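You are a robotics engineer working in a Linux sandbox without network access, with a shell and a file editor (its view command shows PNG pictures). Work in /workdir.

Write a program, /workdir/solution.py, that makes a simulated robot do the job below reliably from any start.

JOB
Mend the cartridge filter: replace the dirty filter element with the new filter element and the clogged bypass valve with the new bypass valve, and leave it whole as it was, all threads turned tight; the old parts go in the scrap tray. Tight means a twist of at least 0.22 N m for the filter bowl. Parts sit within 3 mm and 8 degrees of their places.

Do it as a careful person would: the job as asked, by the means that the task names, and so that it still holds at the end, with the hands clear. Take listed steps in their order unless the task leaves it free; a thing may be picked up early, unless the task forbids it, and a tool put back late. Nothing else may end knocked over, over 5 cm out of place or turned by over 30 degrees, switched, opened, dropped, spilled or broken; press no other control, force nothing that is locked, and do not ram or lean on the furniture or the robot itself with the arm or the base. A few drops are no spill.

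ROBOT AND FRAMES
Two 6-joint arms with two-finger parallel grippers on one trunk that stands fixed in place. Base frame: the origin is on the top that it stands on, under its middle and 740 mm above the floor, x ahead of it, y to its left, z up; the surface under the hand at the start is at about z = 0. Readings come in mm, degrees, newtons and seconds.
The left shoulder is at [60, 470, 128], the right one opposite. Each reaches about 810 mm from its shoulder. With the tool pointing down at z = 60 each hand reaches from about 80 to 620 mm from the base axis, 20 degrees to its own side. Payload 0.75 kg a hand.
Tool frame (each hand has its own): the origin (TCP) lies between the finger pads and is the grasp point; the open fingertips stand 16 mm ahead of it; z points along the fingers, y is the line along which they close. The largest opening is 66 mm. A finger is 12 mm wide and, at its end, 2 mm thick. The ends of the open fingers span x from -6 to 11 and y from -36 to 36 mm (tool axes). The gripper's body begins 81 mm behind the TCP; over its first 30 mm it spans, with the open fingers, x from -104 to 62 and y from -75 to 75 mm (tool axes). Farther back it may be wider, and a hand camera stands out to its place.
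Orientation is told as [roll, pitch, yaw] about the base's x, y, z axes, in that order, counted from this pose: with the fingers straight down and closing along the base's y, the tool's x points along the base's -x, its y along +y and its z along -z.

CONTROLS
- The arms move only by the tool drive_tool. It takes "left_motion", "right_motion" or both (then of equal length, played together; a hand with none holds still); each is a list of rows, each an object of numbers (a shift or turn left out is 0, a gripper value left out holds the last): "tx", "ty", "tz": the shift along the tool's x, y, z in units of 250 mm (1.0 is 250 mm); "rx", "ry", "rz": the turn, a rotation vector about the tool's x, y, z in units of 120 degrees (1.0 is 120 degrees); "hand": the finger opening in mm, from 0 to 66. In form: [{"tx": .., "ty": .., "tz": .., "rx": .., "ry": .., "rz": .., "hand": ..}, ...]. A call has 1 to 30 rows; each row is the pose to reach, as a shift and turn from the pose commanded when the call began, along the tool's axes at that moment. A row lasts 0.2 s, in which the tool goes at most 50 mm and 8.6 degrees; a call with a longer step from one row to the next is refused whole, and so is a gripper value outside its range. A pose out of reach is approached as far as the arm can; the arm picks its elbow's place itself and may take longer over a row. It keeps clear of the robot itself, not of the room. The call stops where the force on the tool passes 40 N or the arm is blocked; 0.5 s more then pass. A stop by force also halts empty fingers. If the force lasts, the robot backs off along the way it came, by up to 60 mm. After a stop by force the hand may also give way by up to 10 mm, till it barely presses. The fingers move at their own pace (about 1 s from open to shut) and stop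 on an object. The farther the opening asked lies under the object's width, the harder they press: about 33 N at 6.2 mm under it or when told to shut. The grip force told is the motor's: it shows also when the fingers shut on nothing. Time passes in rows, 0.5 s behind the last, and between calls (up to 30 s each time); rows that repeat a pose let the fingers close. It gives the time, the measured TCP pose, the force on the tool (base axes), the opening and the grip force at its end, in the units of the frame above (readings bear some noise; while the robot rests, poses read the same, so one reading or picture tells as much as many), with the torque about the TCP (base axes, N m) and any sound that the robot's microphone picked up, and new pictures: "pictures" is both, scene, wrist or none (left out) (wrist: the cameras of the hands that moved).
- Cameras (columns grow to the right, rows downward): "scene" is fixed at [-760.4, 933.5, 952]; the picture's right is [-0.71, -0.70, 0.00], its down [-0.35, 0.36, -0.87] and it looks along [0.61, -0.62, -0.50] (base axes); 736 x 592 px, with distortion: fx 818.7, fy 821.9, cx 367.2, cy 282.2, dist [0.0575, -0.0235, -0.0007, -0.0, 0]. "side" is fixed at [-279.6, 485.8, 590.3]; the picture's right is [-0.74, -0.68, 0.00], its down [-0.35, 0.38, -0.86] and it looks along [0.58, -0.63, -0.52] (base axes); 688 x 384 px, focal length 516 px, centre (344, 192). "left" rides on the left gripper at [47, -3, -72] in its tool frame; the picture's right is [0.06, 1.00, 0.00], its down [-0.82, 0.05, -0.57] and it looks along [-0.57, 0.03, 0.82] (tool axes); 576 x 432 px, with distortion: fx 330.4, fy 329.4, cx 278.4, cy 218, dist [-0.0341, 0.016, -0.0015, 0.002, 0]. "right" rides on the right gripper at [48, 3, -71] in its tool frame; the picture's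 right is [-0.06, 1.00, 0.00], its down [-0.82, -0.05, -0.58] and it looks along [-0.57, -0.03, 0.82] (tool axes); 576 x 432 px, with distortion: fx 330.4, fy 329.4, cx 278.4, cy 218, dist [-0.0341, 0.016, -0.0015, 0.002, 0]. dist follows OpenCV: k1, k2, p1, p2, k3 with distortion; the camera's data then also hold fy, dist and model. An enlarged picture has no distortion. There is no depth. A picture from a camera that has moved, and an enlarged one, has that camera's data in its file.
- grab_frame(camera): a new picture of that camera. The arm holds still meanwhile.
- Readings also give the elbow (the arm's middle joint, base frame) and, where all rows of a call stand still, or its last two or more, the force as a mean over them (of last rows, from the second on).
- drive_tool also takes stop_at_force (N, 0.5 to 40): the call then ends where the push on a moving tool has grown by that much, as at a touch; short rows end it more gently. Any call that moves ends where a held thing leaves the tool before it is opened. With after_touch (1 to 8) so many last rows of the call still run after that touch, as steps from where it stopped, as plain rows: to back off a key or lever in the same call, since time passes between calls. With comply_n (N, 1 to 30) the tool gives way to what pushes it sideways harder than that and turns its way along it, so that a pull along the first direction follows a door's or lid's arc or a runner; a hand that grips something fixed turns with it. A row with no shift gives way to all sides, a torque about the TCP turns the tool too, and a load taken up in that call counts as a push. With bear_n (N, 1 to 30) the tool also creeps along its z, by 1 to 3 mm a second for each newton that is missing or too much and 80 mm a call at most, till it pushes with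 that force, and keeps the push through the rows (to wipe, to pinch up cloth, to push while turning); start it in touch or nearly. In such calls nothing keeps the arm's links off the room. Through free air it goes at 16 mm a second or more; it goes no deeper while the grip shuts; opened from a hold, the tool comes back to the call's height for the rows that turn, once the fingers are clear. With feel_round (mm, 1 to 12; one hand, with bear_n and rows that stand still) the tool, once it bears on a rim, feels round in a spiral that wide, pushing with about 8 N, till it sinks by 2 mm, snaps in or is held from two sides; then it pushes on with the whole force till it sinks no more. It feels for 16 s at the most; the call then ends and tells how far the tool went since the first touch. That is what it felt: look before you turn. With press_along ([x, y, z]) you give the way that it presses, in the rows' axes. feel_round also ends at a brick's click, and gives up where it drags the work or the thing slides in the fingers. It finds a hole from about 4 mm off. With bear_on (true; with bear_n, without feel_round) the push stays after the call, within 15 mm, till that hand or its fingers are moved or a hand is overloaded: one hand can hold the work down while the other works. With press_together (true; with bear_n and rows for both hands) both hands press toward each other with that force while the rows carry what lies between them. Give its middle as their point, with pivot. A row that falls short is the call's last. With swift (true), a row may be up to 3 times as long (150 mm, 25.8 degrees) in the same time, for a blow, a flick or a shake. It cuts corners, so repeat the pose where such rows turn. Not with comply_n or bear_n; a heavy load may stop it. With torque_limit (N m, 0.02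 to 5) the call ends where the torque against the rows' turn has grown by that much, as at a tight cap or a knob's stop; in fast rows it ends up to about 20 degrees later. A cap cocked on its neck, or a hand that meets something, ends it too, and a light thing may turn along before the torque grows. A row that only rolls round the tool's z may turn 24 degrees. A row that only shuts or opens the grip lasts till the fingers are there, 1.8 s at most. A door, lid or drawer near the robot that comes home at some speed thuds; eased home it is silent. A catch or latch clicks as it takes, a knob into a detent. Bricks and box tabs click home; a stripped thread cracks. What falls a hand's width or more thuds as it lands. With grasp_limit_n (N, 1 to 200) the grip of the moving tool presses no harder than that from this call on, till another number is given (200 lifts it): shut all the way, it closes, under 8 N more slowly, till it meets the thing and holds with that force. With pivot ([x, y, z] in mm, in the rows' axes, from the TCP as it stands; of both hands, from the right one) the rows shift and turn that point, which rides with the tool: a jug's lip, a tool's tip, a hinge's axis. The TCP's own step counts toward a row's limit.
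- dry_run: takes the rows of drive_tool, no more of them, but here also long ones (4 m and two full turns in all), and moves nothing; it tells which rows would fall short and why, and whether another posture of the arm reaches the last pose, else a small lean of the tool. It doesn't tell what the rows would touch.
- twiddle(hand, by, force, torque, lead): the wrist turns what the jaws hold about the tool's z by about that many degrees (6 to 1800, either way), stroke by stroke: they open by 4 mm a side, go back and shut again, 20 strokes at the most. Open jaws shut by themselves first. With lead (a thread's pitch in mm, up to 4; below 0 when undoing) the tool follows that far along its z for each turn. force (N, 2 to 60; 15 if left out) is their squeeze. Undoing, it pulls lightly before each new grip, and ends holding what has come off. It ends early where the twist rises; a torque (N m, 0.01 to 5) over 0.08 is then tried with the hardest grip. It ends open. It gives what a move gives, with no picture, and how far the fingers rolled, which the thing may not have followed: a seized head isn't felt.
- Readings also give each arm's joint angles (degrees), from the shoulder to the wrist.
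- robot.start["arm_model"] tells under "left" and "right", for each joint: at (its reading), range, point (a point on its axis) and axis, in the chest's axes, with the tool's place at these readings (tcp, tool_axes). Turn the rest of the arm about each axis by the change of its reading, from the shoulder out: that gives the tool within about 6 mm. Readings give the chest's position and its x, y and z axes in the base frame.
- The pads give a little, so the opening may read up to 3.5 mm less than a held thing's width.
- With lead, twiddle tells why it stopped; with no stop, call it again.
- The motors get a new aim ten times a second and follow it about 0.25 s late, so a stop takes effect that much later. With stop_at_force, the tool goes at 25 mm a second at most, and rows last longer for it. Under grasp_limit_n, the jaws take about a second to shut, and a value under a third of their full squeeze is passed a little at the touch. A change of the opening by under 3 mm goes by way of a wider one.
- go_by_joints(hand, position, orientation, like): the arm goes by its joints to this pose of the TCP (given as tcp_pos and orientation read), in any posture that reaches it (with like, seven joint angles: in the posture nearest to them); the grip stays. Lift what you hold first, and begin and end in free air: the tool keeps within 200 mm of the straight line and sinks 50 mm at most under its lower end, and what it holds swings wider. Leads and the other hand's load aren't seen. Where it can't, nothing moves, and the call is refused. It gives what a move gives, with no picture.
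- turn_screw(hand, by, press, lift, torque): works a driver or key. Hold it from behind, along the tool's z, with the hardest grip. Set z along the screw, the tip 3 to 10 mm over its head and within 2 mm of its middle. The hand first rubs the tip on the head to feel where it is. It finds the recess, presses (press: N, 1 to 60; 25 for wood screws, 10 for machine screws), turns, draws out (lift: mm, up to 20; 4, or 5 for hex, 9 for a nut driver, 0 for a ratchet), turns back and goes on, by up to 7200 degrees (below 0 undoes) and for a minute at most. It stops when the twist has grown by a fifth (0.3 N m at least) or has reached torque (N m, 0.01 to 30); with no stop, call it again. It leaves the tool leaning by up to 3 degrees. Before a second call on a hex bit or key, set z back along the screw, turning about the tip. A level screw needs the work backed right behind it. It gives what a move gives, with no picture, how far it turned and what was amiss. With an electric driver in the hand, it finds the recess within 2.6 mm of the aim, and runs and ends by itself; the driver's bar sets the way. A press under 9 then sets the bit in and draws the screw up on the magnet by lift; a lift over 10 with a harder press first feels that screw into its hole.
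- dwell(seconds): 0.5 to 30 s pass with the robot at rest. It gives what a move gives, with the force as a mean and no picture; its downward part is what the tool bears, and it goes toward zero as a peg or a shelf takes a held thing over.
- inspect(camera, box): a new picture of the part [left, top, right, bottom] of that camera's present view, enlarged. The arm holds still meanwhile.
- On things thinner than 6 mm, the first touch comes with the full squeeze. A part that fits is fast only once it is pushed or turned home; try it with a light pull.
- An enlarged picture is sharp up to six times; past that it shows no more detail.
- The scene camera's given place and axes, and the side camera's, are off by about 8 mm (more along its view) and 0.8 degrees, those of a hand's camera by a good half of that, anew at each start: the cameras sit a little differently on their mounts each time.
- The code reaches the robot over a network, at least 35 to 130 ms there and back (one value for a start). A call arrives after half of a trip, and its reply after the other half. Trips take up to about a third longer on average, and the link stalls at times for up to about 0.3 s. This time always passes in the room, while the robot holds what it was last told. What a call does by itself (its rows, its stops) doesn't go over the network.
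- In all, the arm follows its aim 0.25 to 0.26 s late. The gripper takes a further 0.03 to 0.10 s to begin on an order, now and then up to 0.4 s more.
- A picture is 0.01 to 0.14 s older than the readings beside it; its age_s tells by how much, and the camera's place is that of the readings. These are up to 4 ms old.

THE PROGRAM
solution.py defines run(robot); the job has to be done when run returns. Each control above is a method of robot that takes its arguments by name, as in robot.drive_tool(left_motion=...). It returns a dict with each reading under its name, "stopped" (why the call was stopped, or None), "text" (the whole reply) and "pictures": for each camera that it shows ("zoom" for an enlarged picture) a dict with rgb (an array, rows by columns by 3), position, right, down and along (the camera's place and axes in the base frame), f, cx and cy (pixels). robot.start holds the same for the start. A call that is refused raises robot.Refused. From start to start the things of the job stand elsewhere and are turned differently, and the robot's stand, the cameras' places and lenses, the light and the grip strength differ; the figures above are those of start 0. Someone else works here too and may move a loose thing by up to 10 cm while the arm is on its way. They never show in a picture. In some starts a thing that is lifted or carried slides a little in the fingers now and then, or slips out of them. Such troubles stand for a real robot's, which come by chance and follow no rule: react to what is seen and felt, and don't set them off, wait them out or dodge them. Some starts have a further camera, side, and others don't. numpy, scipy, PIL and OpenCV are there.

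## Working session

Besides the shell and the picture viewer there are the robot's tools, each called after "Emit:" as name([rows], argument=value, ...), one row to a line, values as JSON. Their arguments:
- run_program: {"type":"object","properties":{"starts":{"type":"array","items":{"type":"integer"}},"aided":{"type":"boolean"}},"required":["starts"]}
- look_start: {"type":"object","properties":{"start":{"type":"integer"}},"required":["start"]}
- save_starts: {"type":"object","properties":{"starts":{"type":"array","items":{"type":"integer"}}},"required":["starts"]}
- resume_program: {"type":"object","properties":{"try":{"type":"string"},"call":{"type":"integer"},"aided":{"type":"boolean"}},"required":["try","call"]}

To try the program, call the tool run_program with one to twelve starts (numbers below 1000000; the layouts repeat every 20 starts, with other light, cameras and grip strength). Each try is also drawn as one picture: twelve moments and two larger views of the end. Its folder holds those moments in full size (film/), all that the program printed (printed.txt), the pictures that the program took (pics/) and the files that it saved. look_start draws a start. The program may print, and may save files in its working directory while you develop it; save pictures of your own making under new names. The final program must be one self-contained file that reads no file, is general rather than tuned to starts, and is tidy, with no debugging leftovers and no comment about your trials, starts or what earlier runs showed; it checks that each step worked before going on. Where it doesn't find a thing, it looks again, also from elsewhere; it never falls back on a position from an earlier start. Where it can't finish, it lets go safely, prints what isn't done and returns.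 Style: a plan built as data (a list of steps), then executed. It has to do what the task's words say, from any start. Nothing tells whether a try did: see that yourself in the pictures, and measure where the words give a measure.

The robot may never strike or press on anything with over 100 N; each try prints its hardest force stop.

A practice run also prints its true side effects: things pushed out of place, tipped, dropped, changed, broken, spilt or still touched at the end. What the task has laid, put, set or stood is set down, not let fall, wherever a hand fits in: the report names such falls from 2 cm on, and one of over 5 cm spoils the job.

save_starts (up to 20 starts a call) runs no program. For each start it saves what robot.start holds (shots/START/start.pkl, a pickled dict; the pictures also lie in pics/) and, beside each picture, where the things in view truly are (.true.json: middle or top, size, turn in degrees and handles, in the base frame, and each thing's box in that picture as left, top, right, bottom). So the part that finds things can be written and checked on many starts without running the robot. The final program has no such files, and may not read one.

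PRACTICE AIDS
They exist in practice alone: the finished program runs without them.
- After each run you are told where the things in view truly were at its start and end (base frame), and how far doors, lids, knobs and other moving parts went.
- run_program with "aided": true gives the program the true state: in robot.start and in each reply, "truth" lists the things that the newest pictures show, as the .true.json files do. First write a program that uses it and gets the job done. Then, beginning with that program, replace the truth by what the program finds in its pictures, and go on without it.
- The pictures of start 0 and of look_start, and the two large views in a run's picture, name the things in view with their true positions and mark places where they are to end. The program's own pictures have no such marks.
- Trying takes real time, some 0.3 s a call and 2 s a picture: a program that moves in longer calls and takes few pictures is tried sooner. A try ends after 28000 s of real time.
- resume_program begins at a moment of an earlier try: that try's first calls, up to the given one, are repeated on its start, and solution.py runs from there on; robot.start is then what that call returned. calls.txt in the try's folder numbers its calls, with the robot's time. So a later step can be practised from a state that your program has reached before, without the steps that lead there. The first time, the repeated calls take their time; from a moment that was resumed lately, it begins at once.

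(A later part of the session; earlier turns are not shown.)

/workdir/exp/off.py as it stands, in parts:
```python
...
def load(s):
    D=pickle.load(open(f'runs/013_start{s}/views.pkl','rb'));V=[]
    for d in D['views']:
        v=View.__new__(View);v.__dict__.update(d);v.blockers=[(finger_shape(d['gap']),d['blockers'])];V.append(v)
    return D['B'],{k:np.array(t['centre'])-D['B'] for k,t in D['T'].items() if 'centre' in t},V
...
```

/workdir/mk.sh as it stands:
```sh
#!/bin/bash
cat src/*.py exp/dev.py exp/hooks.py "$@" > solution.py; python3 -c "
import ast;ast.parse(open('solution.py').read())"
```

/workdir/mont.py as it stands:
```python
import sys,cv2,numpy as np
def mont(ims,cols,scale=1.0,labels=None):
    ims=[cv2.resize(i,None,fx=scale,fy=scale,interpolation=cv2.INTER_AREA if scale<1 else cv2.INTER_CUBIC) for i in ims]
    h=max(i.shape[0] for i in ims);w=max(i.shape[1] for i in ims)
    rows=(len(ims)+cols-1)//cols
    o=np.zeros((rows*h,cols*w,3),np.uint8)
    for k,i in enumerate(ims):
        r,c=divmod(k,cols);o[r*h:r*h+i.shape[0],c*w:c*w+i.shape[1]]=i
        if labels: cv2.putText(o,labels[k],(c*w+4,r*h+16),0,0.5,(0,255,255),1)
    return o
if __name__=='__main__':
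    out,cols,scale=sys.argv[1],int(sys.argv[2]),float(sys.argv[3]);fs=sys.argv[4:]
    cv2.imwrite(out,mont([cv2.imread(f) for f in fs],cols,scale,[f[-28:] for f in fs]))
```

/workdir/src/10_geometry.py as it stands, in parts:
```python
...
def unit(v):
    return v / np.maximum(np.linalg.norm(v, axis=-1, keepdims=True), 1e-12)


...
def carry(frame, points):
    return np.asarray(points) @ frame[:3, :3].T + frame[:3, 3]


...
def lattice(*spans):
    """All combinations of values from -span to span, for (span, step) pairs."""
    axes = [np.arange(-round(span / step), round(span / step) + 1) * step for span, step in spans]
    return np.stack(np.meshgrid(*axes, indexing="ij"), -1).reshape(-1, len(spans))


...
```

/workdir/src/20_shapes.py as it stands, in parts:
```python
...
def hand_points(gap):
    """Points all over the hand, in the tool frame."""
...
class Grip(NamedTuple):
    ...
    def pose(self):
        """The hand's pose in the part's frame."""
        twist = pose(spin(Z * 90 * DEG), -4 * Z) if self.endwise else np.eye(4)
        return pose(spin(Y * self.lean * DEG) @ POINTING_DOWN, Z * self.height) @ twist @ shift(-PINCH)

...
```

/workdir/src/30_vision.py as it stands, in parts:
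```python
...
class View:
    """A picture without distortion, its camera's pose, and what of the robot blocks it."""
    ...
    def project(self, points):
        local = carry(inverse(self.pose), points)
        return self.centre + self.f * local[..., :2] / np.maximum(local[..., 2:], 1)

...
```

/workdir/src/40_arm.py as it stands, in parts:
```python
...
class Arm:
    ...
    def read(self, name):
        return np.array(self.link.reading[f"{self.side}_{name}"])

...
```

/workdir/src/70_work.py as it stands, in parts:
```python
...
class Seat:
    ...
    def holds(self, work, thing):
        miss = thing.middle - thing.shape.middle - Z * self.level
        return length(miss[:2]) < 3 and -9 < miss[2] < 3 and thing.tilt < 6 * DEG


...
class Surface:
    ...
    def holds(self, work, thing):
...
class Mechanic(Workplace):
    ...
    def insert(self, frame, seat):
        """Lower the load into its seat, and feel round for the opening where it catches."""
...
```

View /workdir/runs/032_start7005/film.png

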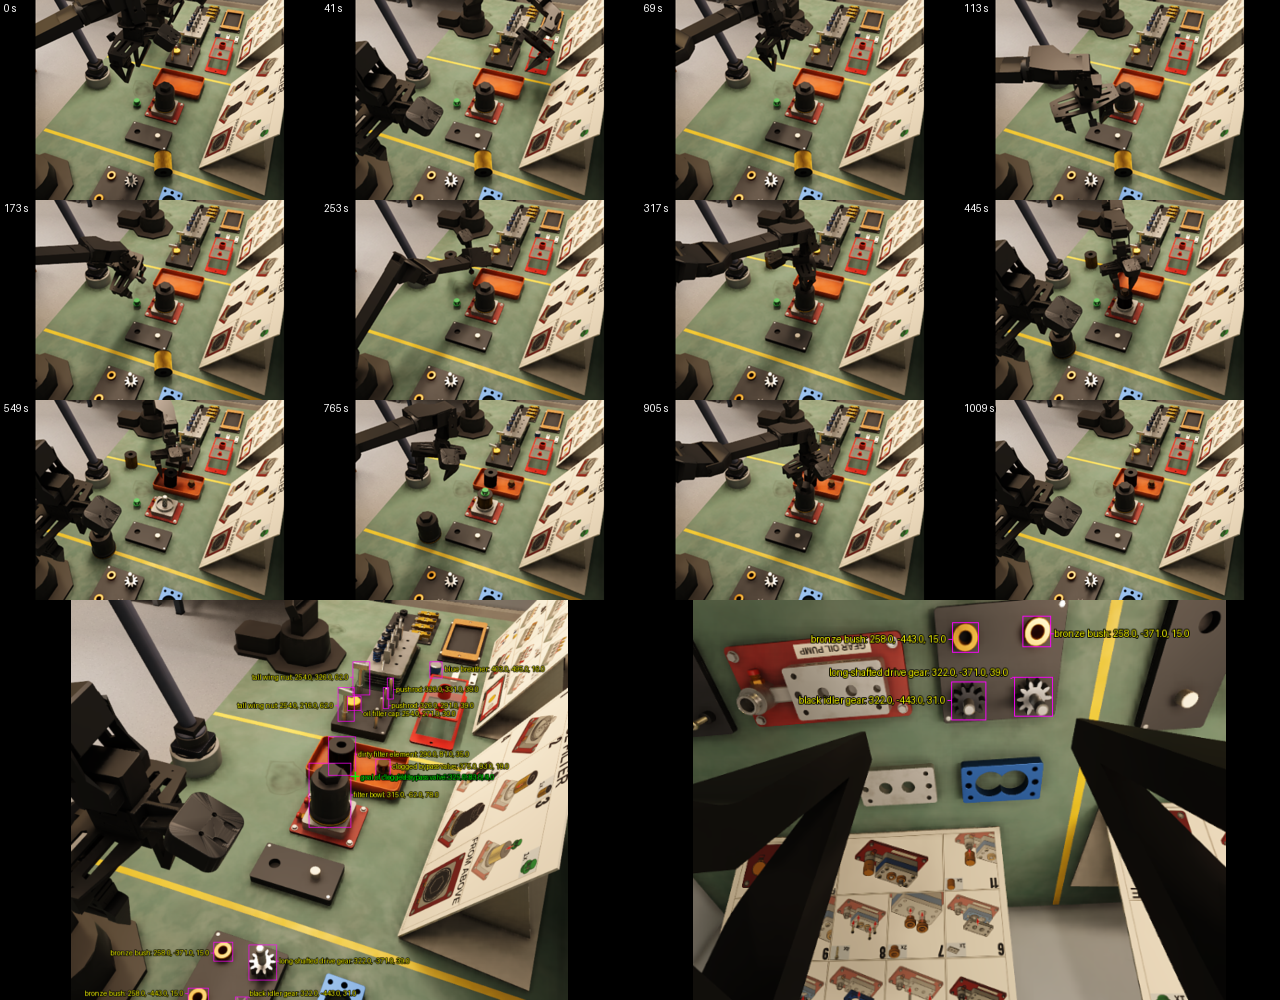

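```bash
cd /workdir; cat ed.py; cat exp/dev.py; cat exp/hooks.py; cat exp/drop.py; cat sm.py
```

```text
import glob
def rep(old,new,files=None):
    hits=[f for f in (files or sorted(glob.glob('/workdir/src/*.py'))+['/workdir/exp/hooks.py']) if old in open(f).read()]
    assert len(hits)==1 and open(hits[0]).read().count(old)==1,(hits,old[:80])
    s=open(hits[0]).read().replace(old,new);open(hits[0],'w').write(s)
def repdef(name,new,file):
    import ast
    f=glob.glob(f'/workdir/src/{file}*')[0];s=open(f).read();L=s.split('\n')
    n=[x for x in ast.walk(ast.parse(s)) if isinstance(x,(ast.FunctionDef,ast.ClassDef)) and x.name==name];assert len(n)==1,(name,len(n))
    a=min([n[0].lineno]+[d.lineno for d in n[0].decorator_list])
    L[a-1:n[0].end_lineno+(0 if new.strip() else 1)]=new.strip('\n').split('\n') if new.strip() else [];open(f,'w').write('\n'.join(L))
# ---- dev harness: records all replies ----
import pickle,time as _time,traceback,sys
_LOG=[];_TXT=open('dbg.txt','w') if not globals().get('REPLAY') else sys.stdout
np.set_printoptions(precision=1,suppress=True,linewidth=220)
def dbg(*a): print(f'[{len(_LOG)-1}]',*[round(x,2) if isinstance(x,float) else x for x in a],file=_TXT,flush=True)
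def _pack(r):
    d={k:v for k,v in r.items() if k!='pictures'}
    d['pictures']={c:{k:(v if k!='rgb' else cv2.imencode('.png',v[...,::-1])[1]) for k,v in p.items()} for c,p in r.get('pictures',{}).items()}
    return d
class Rec:
    def __init__(s,r): s._r=r;s.start=r.start;s.Refused=r.Refused;_LOG.append(('start',{},_pack(r.start)))
    def __getattr__(s,n):
        def f(**k):
            r=getattr(s._r,n)(**k);_LOG.append((n,k,_pack(r)))
            t=[l for l in r['text'].split('\n') if not l.startswith(('left_','right_','time','chest','left joints','right joints')) and 'of its own' not in l and 'stops so far' not in l and 'every row is in reach' not in l and l]
            if (t and n!='grab_frame') or r['stopped']: dbg('  >>',n,r['stopped'],t)
            return r
        return f
def dump(): pickle.dump(_LOG,open('log.pkl','wb'))
def ps(T): return f'{T[:3,3]} z{(T[:3,2]*57.3)[:2]}'
# ---- dev hooks ----
_M=[None]
def _true(m,name):
    if 'truth' not in m.arm.link.robot.start: return None
    if not hasattr(m,'_B'): m._B=next(np.array(t['centre'])*[1,1,0] for t in m.arm.link.robot.start['truth'] if t['name']=='filter bowl')
    for t in m.arm.link.reading.get('truth',[]):
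        if t['name']==name and 'centre' in t: return np.array(t['centre'])-m._B,t['tilt']
def _cmp(m,th,f=None):
    f=th.pose if f is None else f
    if f is None: return 'None'
    c=carry(f,th.shape.middle);t=_true(m,th.name)
    return f'{c} tilt {tilt_of(f)/DEG:.0f}'+(f' ERR {c-t[0]} truetilt {t[1]}' if t else '')
def _wrap(cls,name,before=None,after=None):
    g=isinstance(cls,dict);f=cls[name] if g else getattr(cls,name)
    def w(*a,**k):
        if before: before(*a,**k)
        r=f(*a,**k)
        if after: after(r,*a,**k)
        return r
    cls.__setitem__(name,w) if g else setattr(cls,name,w)
_ti=Trouble.__init__
def _tr(s,*a): _ti(s,*a);dbg('TROUBLE',str(a[0])[:110],[f.name for f in traceback.extract_stack()[-8:-1] if f.name!='w'])
Trouble.__init__=_tr
_sc=[]
_wrap(globals(),'refine',None,lambda r,*a:_sc.append(round(float(r[0]),2)))
_lk=[]
_wrap(globals(),'likeness',None,lambda r,*a:_lk.append(r))
def _ex(r,m,th,*a,**k): dbg('examine',th.name,m.arm.side,bool(r),_sc[:1],'best',max(_sc,default=0),_cmp(m,th))
_wrap(Workplace,'examine',lambda *a,**k:_sc.clear(),_ex)
_wrap(Workplace,'search',None,lambda r,m,th,*a:dbg('  search',th.name,[f'{s:.2f} {carry(f,th.shape.middle).round()} {tilt_of(f)/DEG:.0f}' for s,f in r[:2]]))
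_wrap(Mechanic,'next_leg',None,lambda r,m,th,g:dbg('leg',th.name,r[0].side,r[1][0],r[2] is not None and ps(r[2]),'->',ps(r[3]),type(r[4]).__name__,r[4].level))
_wrap(Mechanic,'pinch',None,lambda r,m,th,g:dbg('  pinch',ps(m.arm.tool),m.arm.gap,'seen',_lk[-1],m.arm.read('wrist_force')))
def _h0(m): m._h=m.load.hold
_wrap(Mechanic,'check_hold',_h0,lambda r,m:dbg('  hold',offset(m._h,m.load.hold)/[1,1,1,DEG,DEG,DEG],_cmp(m,m.load.thing,m.arm.tool@m.load.hold),'was',_cmp(m,m.load.thing,m.arm.tool@m._h).split('ERR')[-1]))
_wrap(Mechanic,'let_go',lambda m,o:dbg('  let_go',ps(m.arm.tool),m.arm.read('wrist_force'),'Mz',float(m.arm.read('moment')[2]),m.arm.gap))
_wrap(Mechanic,'stroke',None,lambda r,m,*a,**k:dbg('  stroke',float(r[0]),bool(r[1]),float(m.arm.read('moment')[2]),m.arm.read('wrist_force'),ps(m.arm.tool)))
_T0=_time.time()
def _at(m,act,*a): _M[0]=m;dbg('STEP',act.__name__,a[:1],'t',m.arm.link.reading['time'],'real',round(_time.time()-_T0))
_wrap(globals(),'attempt',_at)
_run=run
def run(robot):
    try: _run(Rec(robot))
    except Exception: dbg(traceback.format_exc()[-1500:]);print('CRASH')
    finally:
        if not globals().get('REPLAY'):
            dump();m=_M[0];cv2.imwrite('map.png',np.sqrt(m.obstacles().heights.clip(0,250)*260).astype(np.uint8)[::-1,::-1])
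# ---- dev only: forced drops to practise the recovery ----
_D={}
_drive=Arm.drive
def _dd(a,aims,hand=None,**o):
    m=_M[0]
    if not _D:
        rng=np.random.default_rng(int(abs(np.array(a.link.robot.start['pictures']['left']['rgb'],float).sum())))
        _D['legs']={int(k):rng.uniform(0.15,1.0) for k in rng.choice(6,2,replace=False)};_D['done']=set()
        dbg('DROPS',_D['legs'])
    ld=m.load
    if ld and a is m.arm and ld.resting is None and 'trip' in _D:
        leg=_D['trip'][0]
        if leg in _D['legs'] and leg not in _D['done']:
            s,g=_D['trip'][1:];share=_D['legs'][leg]
            P=[a.model.tool(q)[:3,3] for q in aims[:30]]
            k=next((i for i,p in enumerate(P) if length((p-s)[:2])/(length((p-s)[:2])+length((p-g)[:2]))>min(share,.97)),None)
            if k is not None:
                _D['done'].add(leg)
                start=a.linkage.tool(a.aim)
                steps=[offset(start,a.linkage.tool(q))/np.repeat([250,120*DEG],3) for q in aims[:min(30,k+3)]]
                rows=[dict(zip(("tx","ty","tz","rx","ry","rz"),x.round(7).tolist())) for x in steps]
                rows[k]['hand']=66.0
                a.link.call('drive_tool',**{f'{a.side}_motion':rows});a.aim=aims[len(rows)-1]
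                r=a.link.call('drive_tool',**{f'{a.side}_motion':[{'hand':0.0}]},pictures='scene')
                dbg('FORCED DROP',ld.thing.name,'at',P[k])
                return 'the held thing left the tool (forced)'
    return _drive(a,aims,hand,**o)
Arm.drive=_dd
_hover=Mechanic.hover
def _hv(m,frame,height):
    n=m.load.thing.name
    leg=[FILTER_BOWL,OLD_VALVE,OLD_ELEMENT,NEW_ELEMENT,NEW_VALVE].index(n)
    if leg==0 and length(frame[:2,3])<5: leg=5
    _D['trip']=(leg,m.arm.tool[:3,3],frame[:3,3])
    try: return _hover(m,frame,height)
    finally: _D.pop('trip')
Mechanic.hover=_hv
# short summary of the last n runs: only the unusual lines
import sys,glob,os,re
n=int(sys.argv[1]) if len(sys.argv)>1 else 1
def nums(s): return [float(x) for x in re.findall(r'-?\d+\.?\d*',s)]
for d in sorted(glob.glob('runs/*_start*'),key=lambda d:(d.split('_')[0],os.path.getmtime(d)))[-n:]:
    if not os.path.exists(d+'/dbg.txt'): continue
    print('==',d);L=open(d+'/dbg.txt').read().split('\n');out=[];step=''
    for l in L:
        l=re.sub(r' +',' ',l).replace('[ ','[').replace('. ',' ').replace('.]',']').replace(' filter','').replace(' bypass','').replace("'",'');w=l.split(' ')+['','']
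        e=[nums(x) for x in re.findall(r'ERR \[(.*?)\]',l)];big=any(max(map(abs,x))>2.4 for x in e);show=True
        if w[1]=='STEP': step=w[2];show=step=='stand_clear'
        elif w[1]=='search': show=step not in('find_filter','survey') or (nums(l)+[0])[1]<0.75
        elif w[1]=='examine': show=big or 'False' in l or nums(l.split('best')[1])[0]<0.68 or 'tilt 0' not in l
        elif w[1]=='leg': show=('Surface 0' in l and 'bowl' not in l) or abs(nums(l)[1])>15
        elif w[1]=='pinch': x=nums(l.split('seen')[1]);show=('None' in l or x[0]<0.6 or max(map(abs,x[1:]))>15)
        elif w[1]=='hold': show=big or max(map(abs,nums(l)[1:7]))>3
        elif w[1]=='let_go': show=step=='tighten' or max(map(abs,nums(l)[6:9]))>20
        elif w[1]=='stroke': show=max(map(abs,nums(l)[3:6]))>15
        elif w[1]=='>>': show=not(step=='tighten' and 'torque' in l) and 'left the tool' not in l;l=l if 'sank' not in l else w[0]+' sank'
        l=re.sub(r'(<module>, |run, |attempt, |; the commanded pose is now the measured one)','',l)
        if show and l: out.append(l[:int(os.environ.get('W',170))])
    m=int(os.environ.get('M',25));print('\n'.join(out if len(out)<=m else out[:m-3]+['...']+out[-3:]))
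```

```bash
cd /workdir; ls runs/032_start7016/pics/*.png | sed 's/.*\///' | sort -n | tr '\n' ' '; python3 mont.py v/m.png 4 0.55 $(ls runs/032_start7016/pics/*.png | sed 's/.*\///' | sort -n | awk -F_ '$1>=159' | head -16 | sed 's/^/runs\/032_start7016\/pics\//')
```

```text
000_left.png 000_right.png 000_scene.png 000_side.png 001_left.png 004_right.png 008_left.png 009_left.png 012_left.png 016_left.png 019_left.png 023_left.png 026_left.png 029_left.png 035_right.png 038_right.png 041_right.png 044_right.png 048_right.png 051_right.png 053_right.png 056_right.png 058_right.png 061_right.png 063_right.png 066_right.png 068_right.png 071_right.png 073_right.png 075_right.png 079_right.png 085_right.png 087_right.png 090_right.png 092_right.png 094_right.png 097_right.png 159_right.png 161_right.png 164_right.png 166_right.png 170_right.png 172_right.png 174_right.png 178_right.png 181_right.png 184_right.png 186_right.png 188_right.png 190_right.png 193_right.png 195_right.png 198_right.png 200_right.png 202_right.png 204_right.png 207_right.png 210_right.png 212_right.png 214_right.png 216_right.png 219_right.png 221_right.png 224_right.png 226_right.png 229_right.png 231_right.png 234_right.png 236_right.png 238_right.png 241_right.png 243_right.png 245_right.png 248_right.png 250_right.png 252_right.png 254_right.png 257_right.png 259_right.png 262_right.png 265_right.png 267_right.png 269_right.png 271_right.png 274_right.png 276_right.png 278_right.png 281_right.png 283_right.png 285_right.png 288_right.png 290_right.png 292_right.png 294_right.png 297_right.png 300_right.png 302_right.png 304_right.png 306_right.png 309_right.png 311_right.png 313_right.png 315_right.png 317_right.png 319_right.png 322_right.png 324_right.png 326_right.png 329_right.png 331_right.png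 333_right.png 335_right.png 337_right.png 339_right.png 342_right.png 344_right.png 346_right.png 348_right.png 350_right.png 352_right.png 356_right.png 358_right.png 360_right.png 363_right.png 365_right.png 368_right.png 370_right.png 372_right.png 374_right.png 376_right.png 378_right.png 381_right.png 384_right.png 386_right.png 388_right.png 390_right.png 392_right.png 394_right.png 397_right.png 400_right.png 402_right.png 406_left.png 408_left.png 410_left.png 412_left.png 414_left.png 417_left.png 420_left.png 422_left.png 424_left.png 426_left.png 428_left.png 430_left.png 432_left.png 434_left.png 437_left.png 439_left.png 441_left.png 443_left.png 445_left.png 447_left.png 449_left.png 451_left.png 453_left.png 456_left.png 458_left.png 460_left.png 462_left.png 464_left.png 466_left.png 468_left.png 470_left.png 473_left.png 475_left.png 477_left.png 479_left.png 481_left.png 483_left.png 485_left.png 487_left.png 489_left.png 491_left.png 494_left.png 496_left.png 499_left.png 501_left.png 503_left.png 506_right.png 508_right.png 510_right.png 513_right.png 515_right.png 518_right.png 520_right.png 522_right.png 524_right.png 526_right.png 528_right.png 530_right.png 532_right.png 535_right.png 537_right.png 539_right.png 541_right.png 543_right.png 545_right.png 547_right.png 549_right.png 551_right.png 553_right.png 557_right.png 559_right.png 561_right.png 564_right.png 566_right.png 568_right.png 570_right.png 572_right.png 574_right.png 576_right.png 578_right.png 580_right.png 582_right.png 585_right.png 587_right.png 589_right.png 592_right.png 594_right.png 596_right.png 598_right.png 601_right.png 604_right.png 607_right.png 609_right.png 611_right.png 613_right.png 615_right.png 618_right.png 620_right.png 622_right.png 624_right.png 626_right.png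 628_right.png 630_right.png 633_right.png 635_right.png 637_right.png 639_right.png 641_right.png 643_right.png 645_right.png 647_right.png 649_right.png 651_right.png 653_right.png 655_right.png 658_right.png 660_right.png 662_right.png 664_right.png 666_right.png 669_right.png 671_right.png 674_right.png 677_right.png 679_right.png 681_right.png 683_right.png 686_right.png 688_right.png 690_right.png 692_right.png 695_left.png 697_left.png 699_left.png 701_left.png 703_left.png 705_left.png 707_left.png 709_left.png 712_right.png 714_right.png 716_right.png 718_right.png 720_right.png 722_right.png 724_right.png 726_right.png 728_right.png 731_right.png 733_right.png 735_right.png 738_right.png 740_right.png 742_right.png 744_right.png 746_right.png 748_right.png 750_right.png 752_right.png 754_right.png 756_right.png 765_right.png 773_right.png 775_right.png 777_right.png 779_right.png 781_right.png 784_right.png 788_left.png 799_left.png 806_left.png 808_left.png 810_left.png 813_left.png 815_left.png 817_left.png 819_left.png 821_left.png 823_left.png 836_left.png 843_left.png 845_left.png 847_left.png 849_left.png 852_right.png 854_right.png 856_right.png 865_right.png 876_right.png 878_right.png 880_right.png 882_right.png 885_right.png 894_right.png 906_right.png 908_right.png 910_right.png 913_right.png 915_right.png 929_right.png 943_right.png 945_right.png 947_right.png 950_right.png 952_right.png 1025_right.png 1028_right.png 1030_right.png 1032_right.png 1034_right.png 1036_right.png 1038_right.png 1040_right.png 1042_right.png 1044_right.png 
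```

View /workdir/v/m.png

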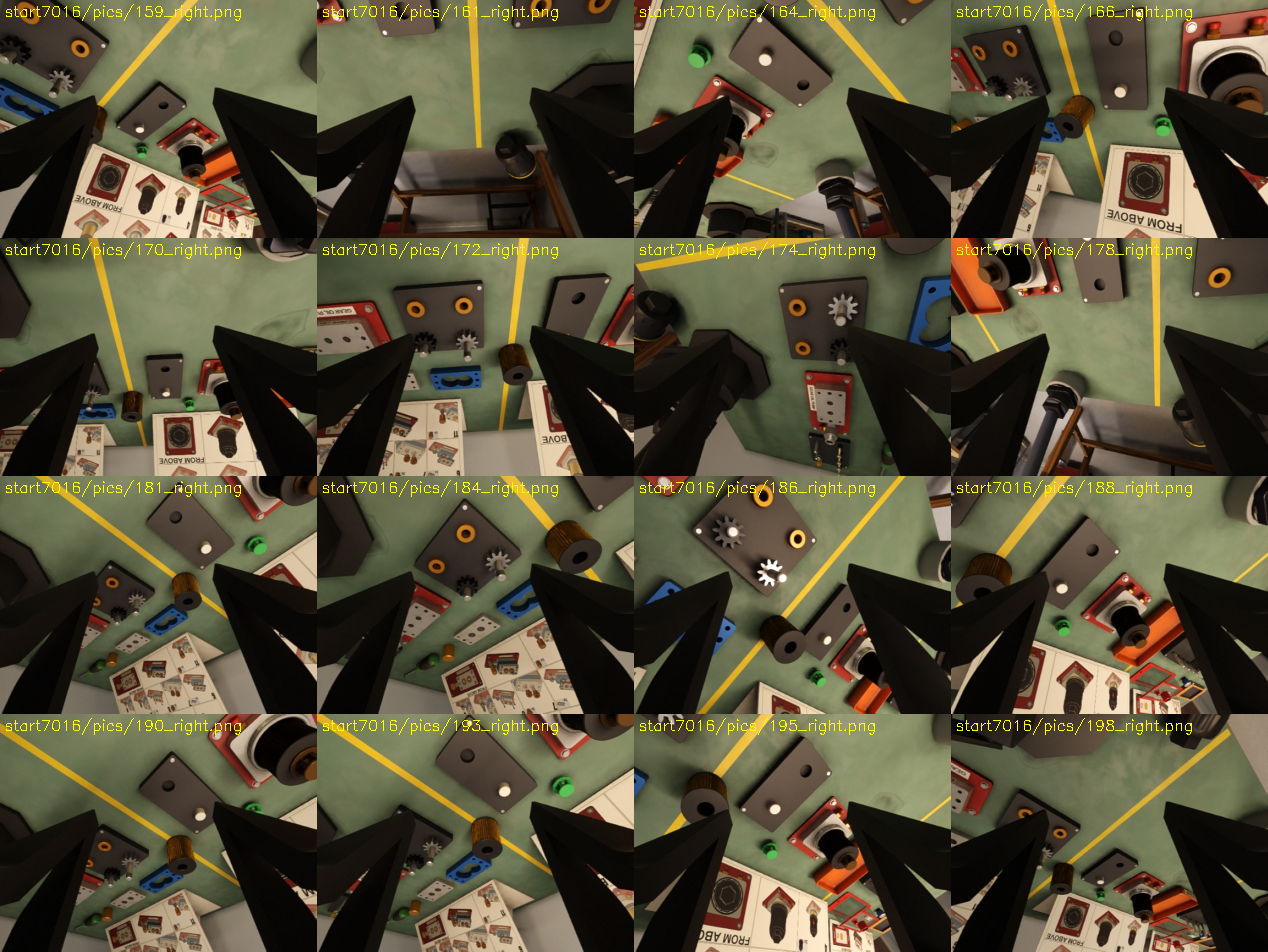

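```bash
cd /workdir; ./mk.sh
```

```text
(no output)
```

Emit:
run_program(starts=[7016,7005], aided=true)

```text
start 7016: the program ran to its end; ended at 869 s after 414 calls; force stops 0; side effects: none; picture: runs/033_start7016/film.png
truly, at the start (base frame, mm): new filter element middle [383.0, -235.0, 31.0], turned 36.0 degrees; new bypass valve middle [408.0, -85.0, 15.0], turned 60.0 degrees; filter bowl middle [315.0, -12.0, 78.0], turned -90.0 degrees; scrap tray top [325.0, 132.0, 4.0], turned -90.0 degrees; tall wing nut middle [254.0, 265.0, 62.0], turned -90.0 degrees; scrap tray middle [325.0, 132.0, 15.0], turned -90.0 degrees; pushrod middle [326.0, 260.0, 39.0], turned -90.0 degrees; long-shafted drive gear middle [322.0, -321.0, 39.0], turned -90.0 degrees; bronze bush middle [258.0, -321.0, 15.0], turned -90.0 degrees; pushrod middle [326.0, 300.0, 39.0], turned -90.0 degrees; cartridge filter leaflet middle [567.0, 21.0, 133.0], turned -90.0 degrees; black idler gear middle [322.0, -393.0, 31.0], turned -90.0 degrees; pushrod middle [326.0, 340.0, 39.0], turned -90.0 degrees; oil filler cap middle [254.0, 321.0, 30.0], turned -90.0 degrees; bronze bush middle [258.0, -393.0, 15.0], turned -90.0 degrees; tall wing nut middle [254.0, 375.0, 62.0], turned -90.0 degrees
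truly, at the end (base frame, mm): new filter element middle [315.0, -12.0, 57.0], turned 70.0 degrees; new bypass valve middle [315.0, -12.0, 92.0], turned -39.0 degrees; filter bowl middle [315.0, -12.0, 78.0], turned 109.0 degrees; dirty filter element middle [285.0, 127.0, 35.0], turned -111.0 degrees; clogged bypass valve middle [373.0, 142.0, 19.0], turned -38.0 degrees; scrap tray top [325.0, 132.0, 4.0], turned -90.0 degrees; tall wing nut middle [254.0, 375.0, 62.0], turned -90.0 degrees; pushrod middle [326.0, 380.0, 39.0], turned -90.0 degrees; black idler gear middle [322.0, -393.0, 31.0], turned -90.0 degrees; bronze bush middle [258.0, -393.0, 15.0], turned -90.0 degrees; pushrod middle [326.0, 340.0, 39.0], turned -90.0 degrees; tall wing nut middle [254.0, 265.0, 62.0], turned -90.0 degrees; oil filler cap middle [254.0, 321.0, 30.0], turned -90.0 degrees; long-shafted drive gear middle [322.0, -321.0, 39.0], turned -90.0 degrees; pushrod middle [326.0, 300.0, 39.0], turned -90.0 degrees; bronze bush middle [258.0, -321.0, 15.0], turned -90.0 degrees

start 7005: the program ran to its end; ended at 1107 s after 489 calls; force stops 0; side effects: none; picture: runs/033_start7005/film.png
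truly, at the start (base frame, mm): new filter element middle [388.0, -285.0, 26.0], turned 22.0 degrees; new bypass valve middle [208.0, -75.0, 15.0], turned -32.0 degrees; filter bowl middle [315.0, -62.0, 78.0], turned -90.0 degrees; scrap tray top [325.0, 83.0, 4.0], turned -90.0 degrees; tall wing nut middle [254.0, 216.0, 62.0], turned -90.0 degrees; scrap tray middle [325.0, 83.0, 15.0], turned -90.0 degrees; pushrod middle [326.0, 211.0, 39.0], turned -90.0 degrees; pushrod middle [326.0, 251.0, 39.0], turned -90.0 degrees; long-shafted drive gear middle [322.0, -371.0, 39.0], turned -90.0 degrees; oil filler cap middle [254.0, 271.0, 30.0], turned -90.0 degrees; bronze bush middle [258.0, -371.0, 15.0], turned -90.0 degrees; pushrod middle [326.0, 291.0, 39.0], turned -90.0 degrees; tall wing nut middle [254.0, 326.0, 62.0], turned -90.0 degrees; pushrod middle [326.0, 331.0, 39.0], turned -90.0 degrees; black idler gear middle [322.0, -443.0, 31.0], turned -90.0 degrees; bronze bush middle [258.0, -443.0, 15.0], turned -90.0 degrees
truly, at the end (base frame, mm): new filter element middle [315.0, -62.0, 57.0], turned 69.0 degrees; new bypass valve middle [316.0, -62.0, 92.0], turned -4.0 degrees; filter bowl middle [315.0, -62.0, 78.0], turned 66.0 degrees; dirty filter element middle [291.0, 83.0, 35.0], turned -105.0 degrees; clogged bypass valve middle [376.0, 92.0, 19.0], turned -41.0 degrees; scrap tray top [325.0, 83.0, 4.0], turned -90.0 degrees; tall wing nut middle [254.0, 326.0, 62.0], turned -90.0 degrees; black idler gear middle [322.0, -443.0, 31.0], turned -90.0 degrees; bronze bush middle [258.0, -443.0, 15.0], turned -90.0 degrees; long-shafted drive gear middle [322.0, -371.0, 39.0], turned -90.0 degrees; pushrod middle [326.0, 331.0, 39.0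], turned -90.0 degrees; bronze bush middle [258.0, -371.0, 15.0], turned -90.0 degrees; pushrod middle [326.0, 291.0, 39.0], turned -90.0 degrees; blue breather middle [403.0, 495.0, 16.0], turned -90.0 degrees; oil filler cap middle [254.0, 271.0, 30.0], turned -90.0 degrees; tall wing nut middle [254.0, 216.0, 62.0], turned -90.0 degrees
```

```bash
cd /workdir; awk '$2>195 && $2<300' runs/032_start7005/calls.txt | tr '\n' ';'; cat > solution.py <<'E'
def run(robot):
    r = robot.grab_frame(camera="scene")
    for k in ("right_tcp_pos","right_orientation","left_tcp_pos"): print(k, robot.start.get(k))
    for t in r["truth"]:
        if "wing" in t["name"]: print(t)
E
```

```text
67 199.7 s drive_tool;68 199.8 s grab_frame;69 203.7 s drive_tool;70 209.5 s drive_tool;71 211.1 s drive_tool;72 211.2 s grab_frame;73 213.3 s drive_tool;74 217.9 s drive_tool;75 220.2 s drive_tool;76 220.3 s grab_frame;77 222.4 s drive_tool;78 225.0 s drive_tool;79 225.8 s drive_tool;80 227.6 s drive_tool;81 229.6 s drive_tool;82 233.0 s drive_tool;83 238.8 s drive_tool;84 241.9 s drive_tool;85 242.0 s grab_frame;86 246.7 s drive_tool;87 248.7 s drive_tool;88 249.5 s drive_tool;89 250.5 s drive_tool;90 252.9 s drive_tool;91 254.7 s drive_tool;92 257.4 s drive_tool;93 257.6 s grab_frame;94 263.4 s drive_tool;95 263.5 s grab_frame;96 267.4 s drive_tool;97 267.5 s grab_frame;98 273.8 s drive_tool;99 273.9 s grab_frame;100 277.7 s drive_tool;101 277.8 s grab_frame;102 278.8 s drive_tool;103 279.8 s drive_tool;104 283.4 s drive_tool;105 286.0 s drive_tool;106 287.4 s drive_tool;107 288.8 s drive_tool;108 289.6 s drive_tool;109 291.4 s drive_tool;110 292.8 s drive_tool;111 296.6 s drive_tool;112 297.4 s drive_tool;113 298.6 s drive_tool;
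```

Emit:
resume_program(try="032_start7005", call=93, aided=true)

```text
start 7005: the program ran to its end; ended at 258 s after 1 calls; force stops 0; side effects: none; picture: runs/034_start7005/film.png
truly, at the start (base frame, mm): new filter element middle [388.0, -285.0, 26.0], turned 22.0 degrees; new bypass valve middle [208.0, -75.0, 15.0], turned -32.0 degrees; filter bowl middle [315.0, -62.0, 78.0], turned -90.0 degrees; scrap tray top [325.0, 83.0, 4.0], turned -90.0 degrees; tall wing nut middle [254.0, 216.0, 62.0], turned -90.0 degrees; scrap tray middle [325.0, 83.0, 15.0], turned -90.0 degrees; pushrod middle [326.0, 211.0, 39.0], turned -90.0 degrees; pushrod middle [326.0, 251.0, 39.0], turned -90.0 degrees; long-shafted drive gear middle [322.0, -371.0, 39.0], turned -90.0 degrees; oil filler cap middle [254.0, 271.0, 30.0], turned -90.0 degrees; bronze bush middle [258.0, -371.0, 15.0], turned -90.0 degrees; pushrod middle [326.0, 291.0, 39.0], turned -90.0 degrees; tall wing nut middle [254.0, 326.0, 62.0], turned -90.0 degrees; pushrod middle [326.0, 331.0, 39.0], turned -90.0 degrees; black idler gear middle [322.0, -443.0, 31.0], turned -90.0 degrees; bronze bush middle [258.0, -443.0, 15.0], turned -90.0 degrees
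truly, at the end (base frame, mm): 
right_tcp_pos [137.9, 94.1, 144.3]
right_orientation [-1.1, -23.5, 137.1]
left_tcp_pos [264.1, 452.7, 296.0]
```

```bash
cd /workdir; cat > solution.py <<'E'
def run(robot):
    for k in ("right_tcp_pos","right_orientation","left_tcp_pos"): print(k, robot.start.get(k))
    for c in ("scene","left","right"):
        r = robot.grab_frame(camera=c)
        for t in r["truth"]:
            if "wing" in t["name"]: print(c, t)
E
python3 mont.py v/m.png 3 0.72 $(ls runs/032_start7005/pics/*.png | sed 's/.*\///' | sort -n | awk -F_ '$1>=80' | head -12 | sed 's/^/runs\/032_start7005\/pics\//')
```

```text
(no output)
```

View /workdir/v/m.png

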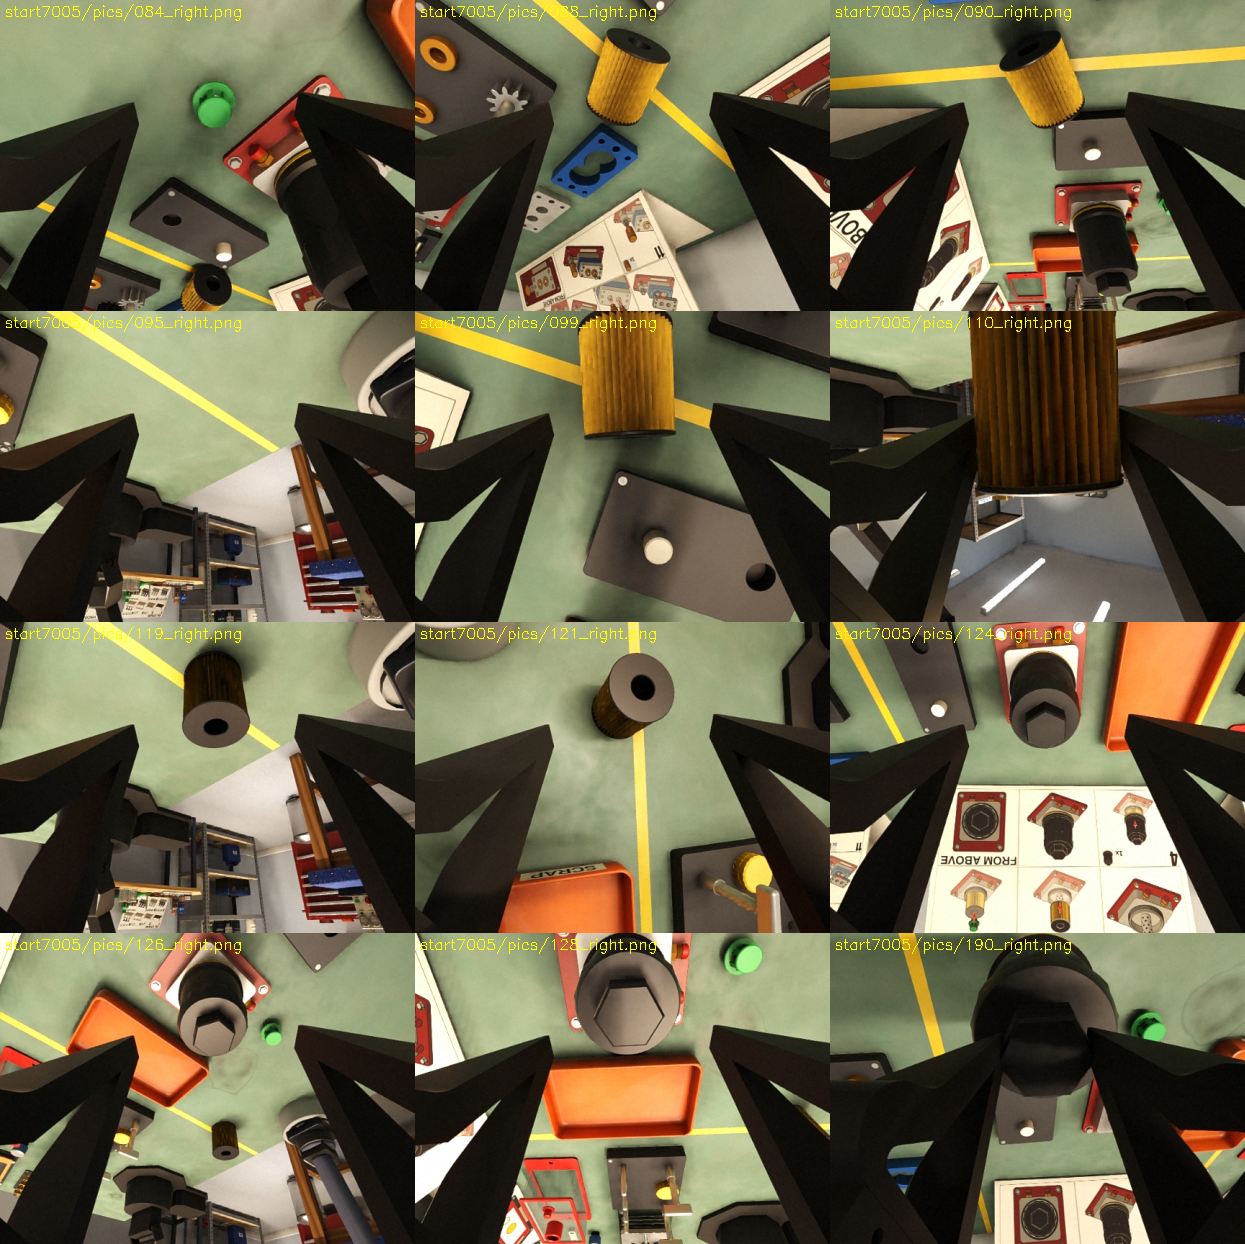

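Emit:
resume_program(try="032_start7005", call=93, aided=true)

```text
start 7005: the program ran to its end; ended at 258 s after 3 calls; force stops 0; side effects: none; picture: runs/035_start7005/film.png
truly, at the start (base frame, mm): new filter element middle [388.0, -285.0, 26.0], turned 22.0 degrees; new bypass valve middle [208.0, -75.0, 15.0], turned -32.0 degrees; filter bowl middle [315.0, -62.0, 78.0], turned -90.0 degrees; scrap tray top [325.0, 83.0, 4.0], turned -90.0 degrees; tall wing nut middle [254.0, 216.0, 62.0], turned -90.0 degrees; scrap tray middle [325.0, 83.0, 15.0], turned -90.0 degrees; pushrod middle [326.0, 211.0, 39.0], turned -90.0 degrees; pushrod middle [326.0, 251.0, 39.0], turned -90.0 degrees; long-shafted drive gear middle [322.0, -371.0, 39.0], turned -90.0 degrees; oil filler cap middle [254.0, 271.0, 30.0], turned -90.0 degrees; bronze bush middle [258.0, -371.0, 15.0], turned -90.0 degrees; pushrod middle [326.0, 291.0, 39.0], turned -90.0 degrees; tall wing nut middle [254.0, 326.0, 62.0], turned -90.0 degrees; pushrod middle [326.0, 331.0, 39.0], turned -90.0 degrees; black idler gear middle [322.0, -443.0, 31.0], turned -90.0 degrees; bronze bush middle [258.0, -443.0, 15.0], turned -90.0 degrees
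truly, at the end (base frame, mm): 
right_tcp_pos [137.9, 94.1, 144.1]
right_orientation [-1.1, -23.5, 137.1]
left_tcp_pos [264.0, 452.8, 295.6]
```

Emit:
resume_program(try="032_start7005", call=101, aided=true)

```text
start 7005: the program ran to its end; ended at 278 s after 3 calls; force stops 0; side effects: none; picture: runs/036_start7005/film.png
truly, at the start (base frame, mm): new filter element middle [388.0, -285.0, 26.0], turned 22.0 degrees; new bypass valve middle [208.0, -75.0, 15.0], turned -32.0 degrees; filter bowl middle [315.0, -62.0, 78.0], turned -90.0 degrees; scrap tray top [325.0, 83.0, 4.0], turned -90.0 degrees; tall wing nut middle [254.0, 216.0, 62.0], turned -90.0 degrees; scrap tray middle [325.0, 83.0, 15.0], turned -90.0 degrees; pushrod middle [326.0, 211.0, 39.0], turned -90.0 degrees; pushrod middle [326.0, 251.0, 39.0], turned -90.0 degrees; long-shafted drive gear middle [322.0, -371.0, 39.0], turned -90.0 degrees; oil filler cap middle [254.0, 271.0, 30.0], turned -90.0 degrees; bronze bush middle [258.0, -371.0, 15.0], turned -90.0 degrees; pushrod middle [326.0, 291.0, 39.0], turned -90.0 degrees; tall wing nut middle [254.0, 326.0, 62.0], turned -90.0 degrees; pushrod middle [326.0, 331.0, 39.0], turned -90.0 degrees; black idler gear middle [322.0, -443.0, 31.0], turned -90.0 degrees; bronze bush middle [258.0, -443.0, 15.0], turned -90.0 degrees
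truly, at the end (base frame, mm): 
right_tcp_pos [316.2, -61.9, 186.1]
right_orientation [-0.6, 0.2, 92.1]
left_tcp_pos [264.1, 452.7, 296.0]
```

```bash
cd /workdir; cat > exp/near.py <<'E'
import sys,glob,json,os
import numpy as np
exec(''.join(open(f).read() for f in sorted(glob.glob('/workdir/src/*.py'))))
d=sys.argv[1];W=np.array(eval(sys.argv[2]))
M={'left':pose(np.c_[[0.06,1,0],[-.82,.05,-.57],[-.57,.03,.82]],[47,-3,-72]),'right':pose(np.c_[[-0.06,1,0],[-.82,-.05,-.58],[-.57,-.03,.82]],[48,3,-71])}
for f in sorted(glob.glob(d+'/pics/*t.json'),key=lambda f:int(os.path.basename(f).split('_')[0])):
    j=json.load(open(f));s=f.split('_')[-1][:-5]
    T=pose(np.c_[j['right'],j['down'],j['along']],j['position'])@np.linalg.inv(M[s])
    P=carry(T,hand_points(66.0));dd=np.linalg.norm(P-W,axis=1)
    if dd.min()<70: print(os.path.basename(f),dd.min().round(),P[dd.argmin()].round())
E
python3 exp/near.py runs/032_start7005 '[254,216,110]'
```

```text
(no output)
```

```bash
cd /workdir; sed -i 's/dd.min()<70/dd.min()<130/' exp/near.py; python3 exp/near.py runs/032_start7005 '[254,216,110]'; cat runs/036_start7005/printed.txt; ls runs/036_start7005 runs/036_start7005/pics | head -30; python3 - <<'E'
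import json,glob
for f in glob.glob('/workdir/shots/5005/pics/*.true.json'):
    j=json.load(open(f))
    for t in (j if isinstance(j,list) else j.get('things',[])):
        if 'wing' in t['name']: print(f[-20:],t)
E
```

```text
026_left.json 116.0 [251. 122. 178.]
095_right.json 120.0 [209. 127. 177.]
110_right.json 72.0 [213. 156. 114.]
119_right.json 117.0 [207. 129. 172.]
121_right.json 113.0 [184. 163. 181.]
229_left.json 97.0 [310. 140. 133.]
241_left.json 111.0 [334. 143. 136.]
243_left.json 125.0 [295. 111. 163.]
272_left.json 73.0 [258. 154. 147.]
286_left.json 103.0 [255. 121. 149.]
288_left.json 125.0 [157. 202. 187.]
290_left.json 127.0 [149. 206. 180.]
294_left.json 123.0 [139. 183. 138.]
right_tcp_pos [316.2, -61.9, 186.1]
right_orientation [-0.6, 0.2, 92.1]
left_tcp_pos [264.1, 452.7, 296.0]
runs/036_start7005:
calls.txt
film
film.png
pics
printed.txt
solution.py

runs/036_start7005/pics:
131_right.json
131_right.png
132_scene.json
132_scene.png
133_left.json
133_left.png
134_right.json
134_right.png
s/000_side.true.json {'name': 'tall wing nut', 'centre': [254.0, 215.0, 62.0], 'size': [14.0, 38.0, 79.0], 'yaw': -90.0, 'tilt': 0, 'foot_top_z': [22.0, 101.0], 'box': [446, 289, 469, 325]}
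s/000_side.true.json {'name': 'tall wing nut', 'centre': [254.0, 325.0, 62.0], 'size': [14.0, 38.0, 79.0], 'yaw': -90.0, 'tilt': 0, 'foot_top_z': [22.0, 101.0], 'box': [496, 347, 525, 382]}
/000_scene.true.json {'name': 'tall wing nut', 'centre': [254.0, 215.0, 62.0], 'size': [14.0, 38.0, 79.0], 'yaw': -90.0, 'tilt': 0, 'foot_top_z': [22.0, 101.0], 'box': [283, 441, 288, 476]}
/000_scene.true.json {'name': 'tall wing nut', 'centre': [254.0, 325.0, 62.0], 'size': [14.0, 38.0, 79.0], 'yaw': -90.0, 'tilt': 0, 'foot_top_z': [22.0, 101.0], 'box': [200, 487, 227, 537]}
/000_right.true.json {'name': 'tall wing nut', 'centre': [254.0, 215.0, 62.0], 'size': [14.0, 38.0, 79.0], 'yaw': -90.0, 'tilt': 0, 'foot_top_z': [22.0, 101.0]}
/000_right.true.json {'name': 'tall wing nut', 'centre': [254.0, 325.0, 62.0], 'size': [14.0, 38.0, 79.0], 'yaw': -90.0, 'tilt': 0, 'foot_top_z': [22.0, 101.0]}
s/000_left.true.json {'name': 'tall wing nut', 'centre': [254.0, 215.0, 62.0], 'size': [14.0, 38.0, 79.0], 'yaw': -90.0, 'tilt': 0, 'foot_top_z': [22.0, 101.0], 'box': [453, 4, 531, 68]}
s/000_left.true.json {'name': 'tall wing nut', 'centre': [254.0, 325.0, 62.0], 'size': [14.0, 38.0, 79.0], 'yaw': -90.0, 'tilt': 0, 'foot_top_z': [22.0, 101.0], 'box': [573, 31, 579, 45]}
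```

View /workdir/runs/036_start7005/film.png

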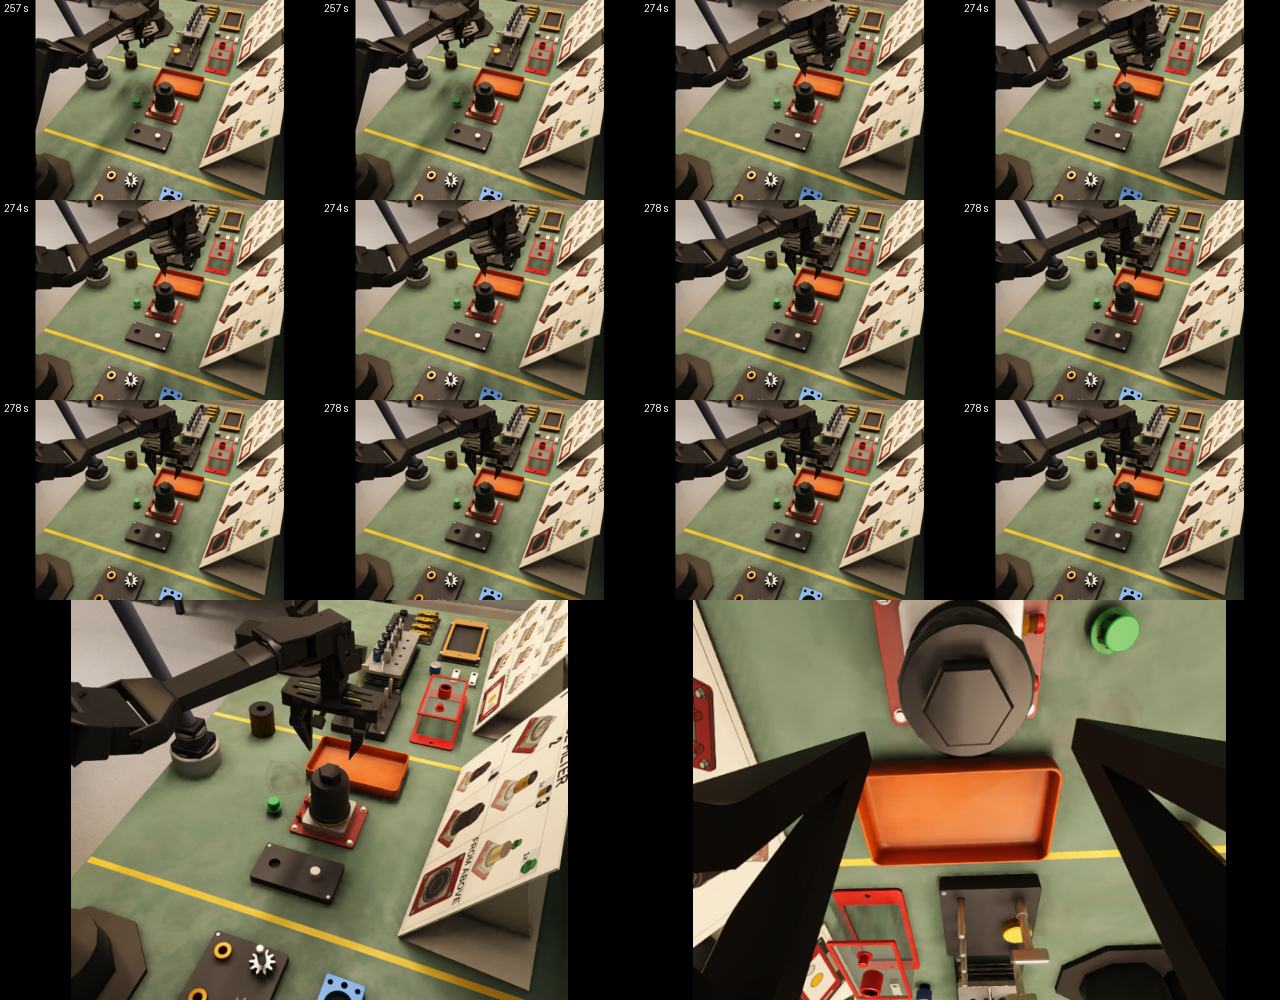

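```bash
cd /workdir; cat > exp/nut.py <<'E'
import sys,glob,json,os
import numpy as np
sys.path.insert(0,'/workdir')
from mont import mont
exec(''.join(open(f).read() for f in sorted(glob.glob('/workdir/src/*.py'))))
d=sys.argv[1];W=np.array(eval(sys.argv[2]));ims=[];lab=[]
for f in sorted(glob.glob(d+'/pics/*t.json'),key=lambda f:int(os.path.basename(f).split('_')[0])):
    j=json.load(open(f));j['rgb']=cv2.imread(f[:-4]+'png')
    v=View(j);p=v.project(W)
    if not v.holds(p,25) or unit(v.eye-W)[2]<0.35: continue
    G=lattice((60,.5),(60,.5),(0,1)).reshape(241,241,3)[::-1,::-1]+W
    ims.append(cv2.remap(v.rgb,*v.project(G).astype(np.float32).transpose(2,0,1),cv2.INTER_CUBIC));lab.append(os.path.basename(f)[:5])
print(len(ims))
cv2.imwrite('v/m.png',mont(ims,6,0.9,lab))
E
python3 exp/nut.py runs/032_start7005 '[254,216,101]'
```

```text
25
```

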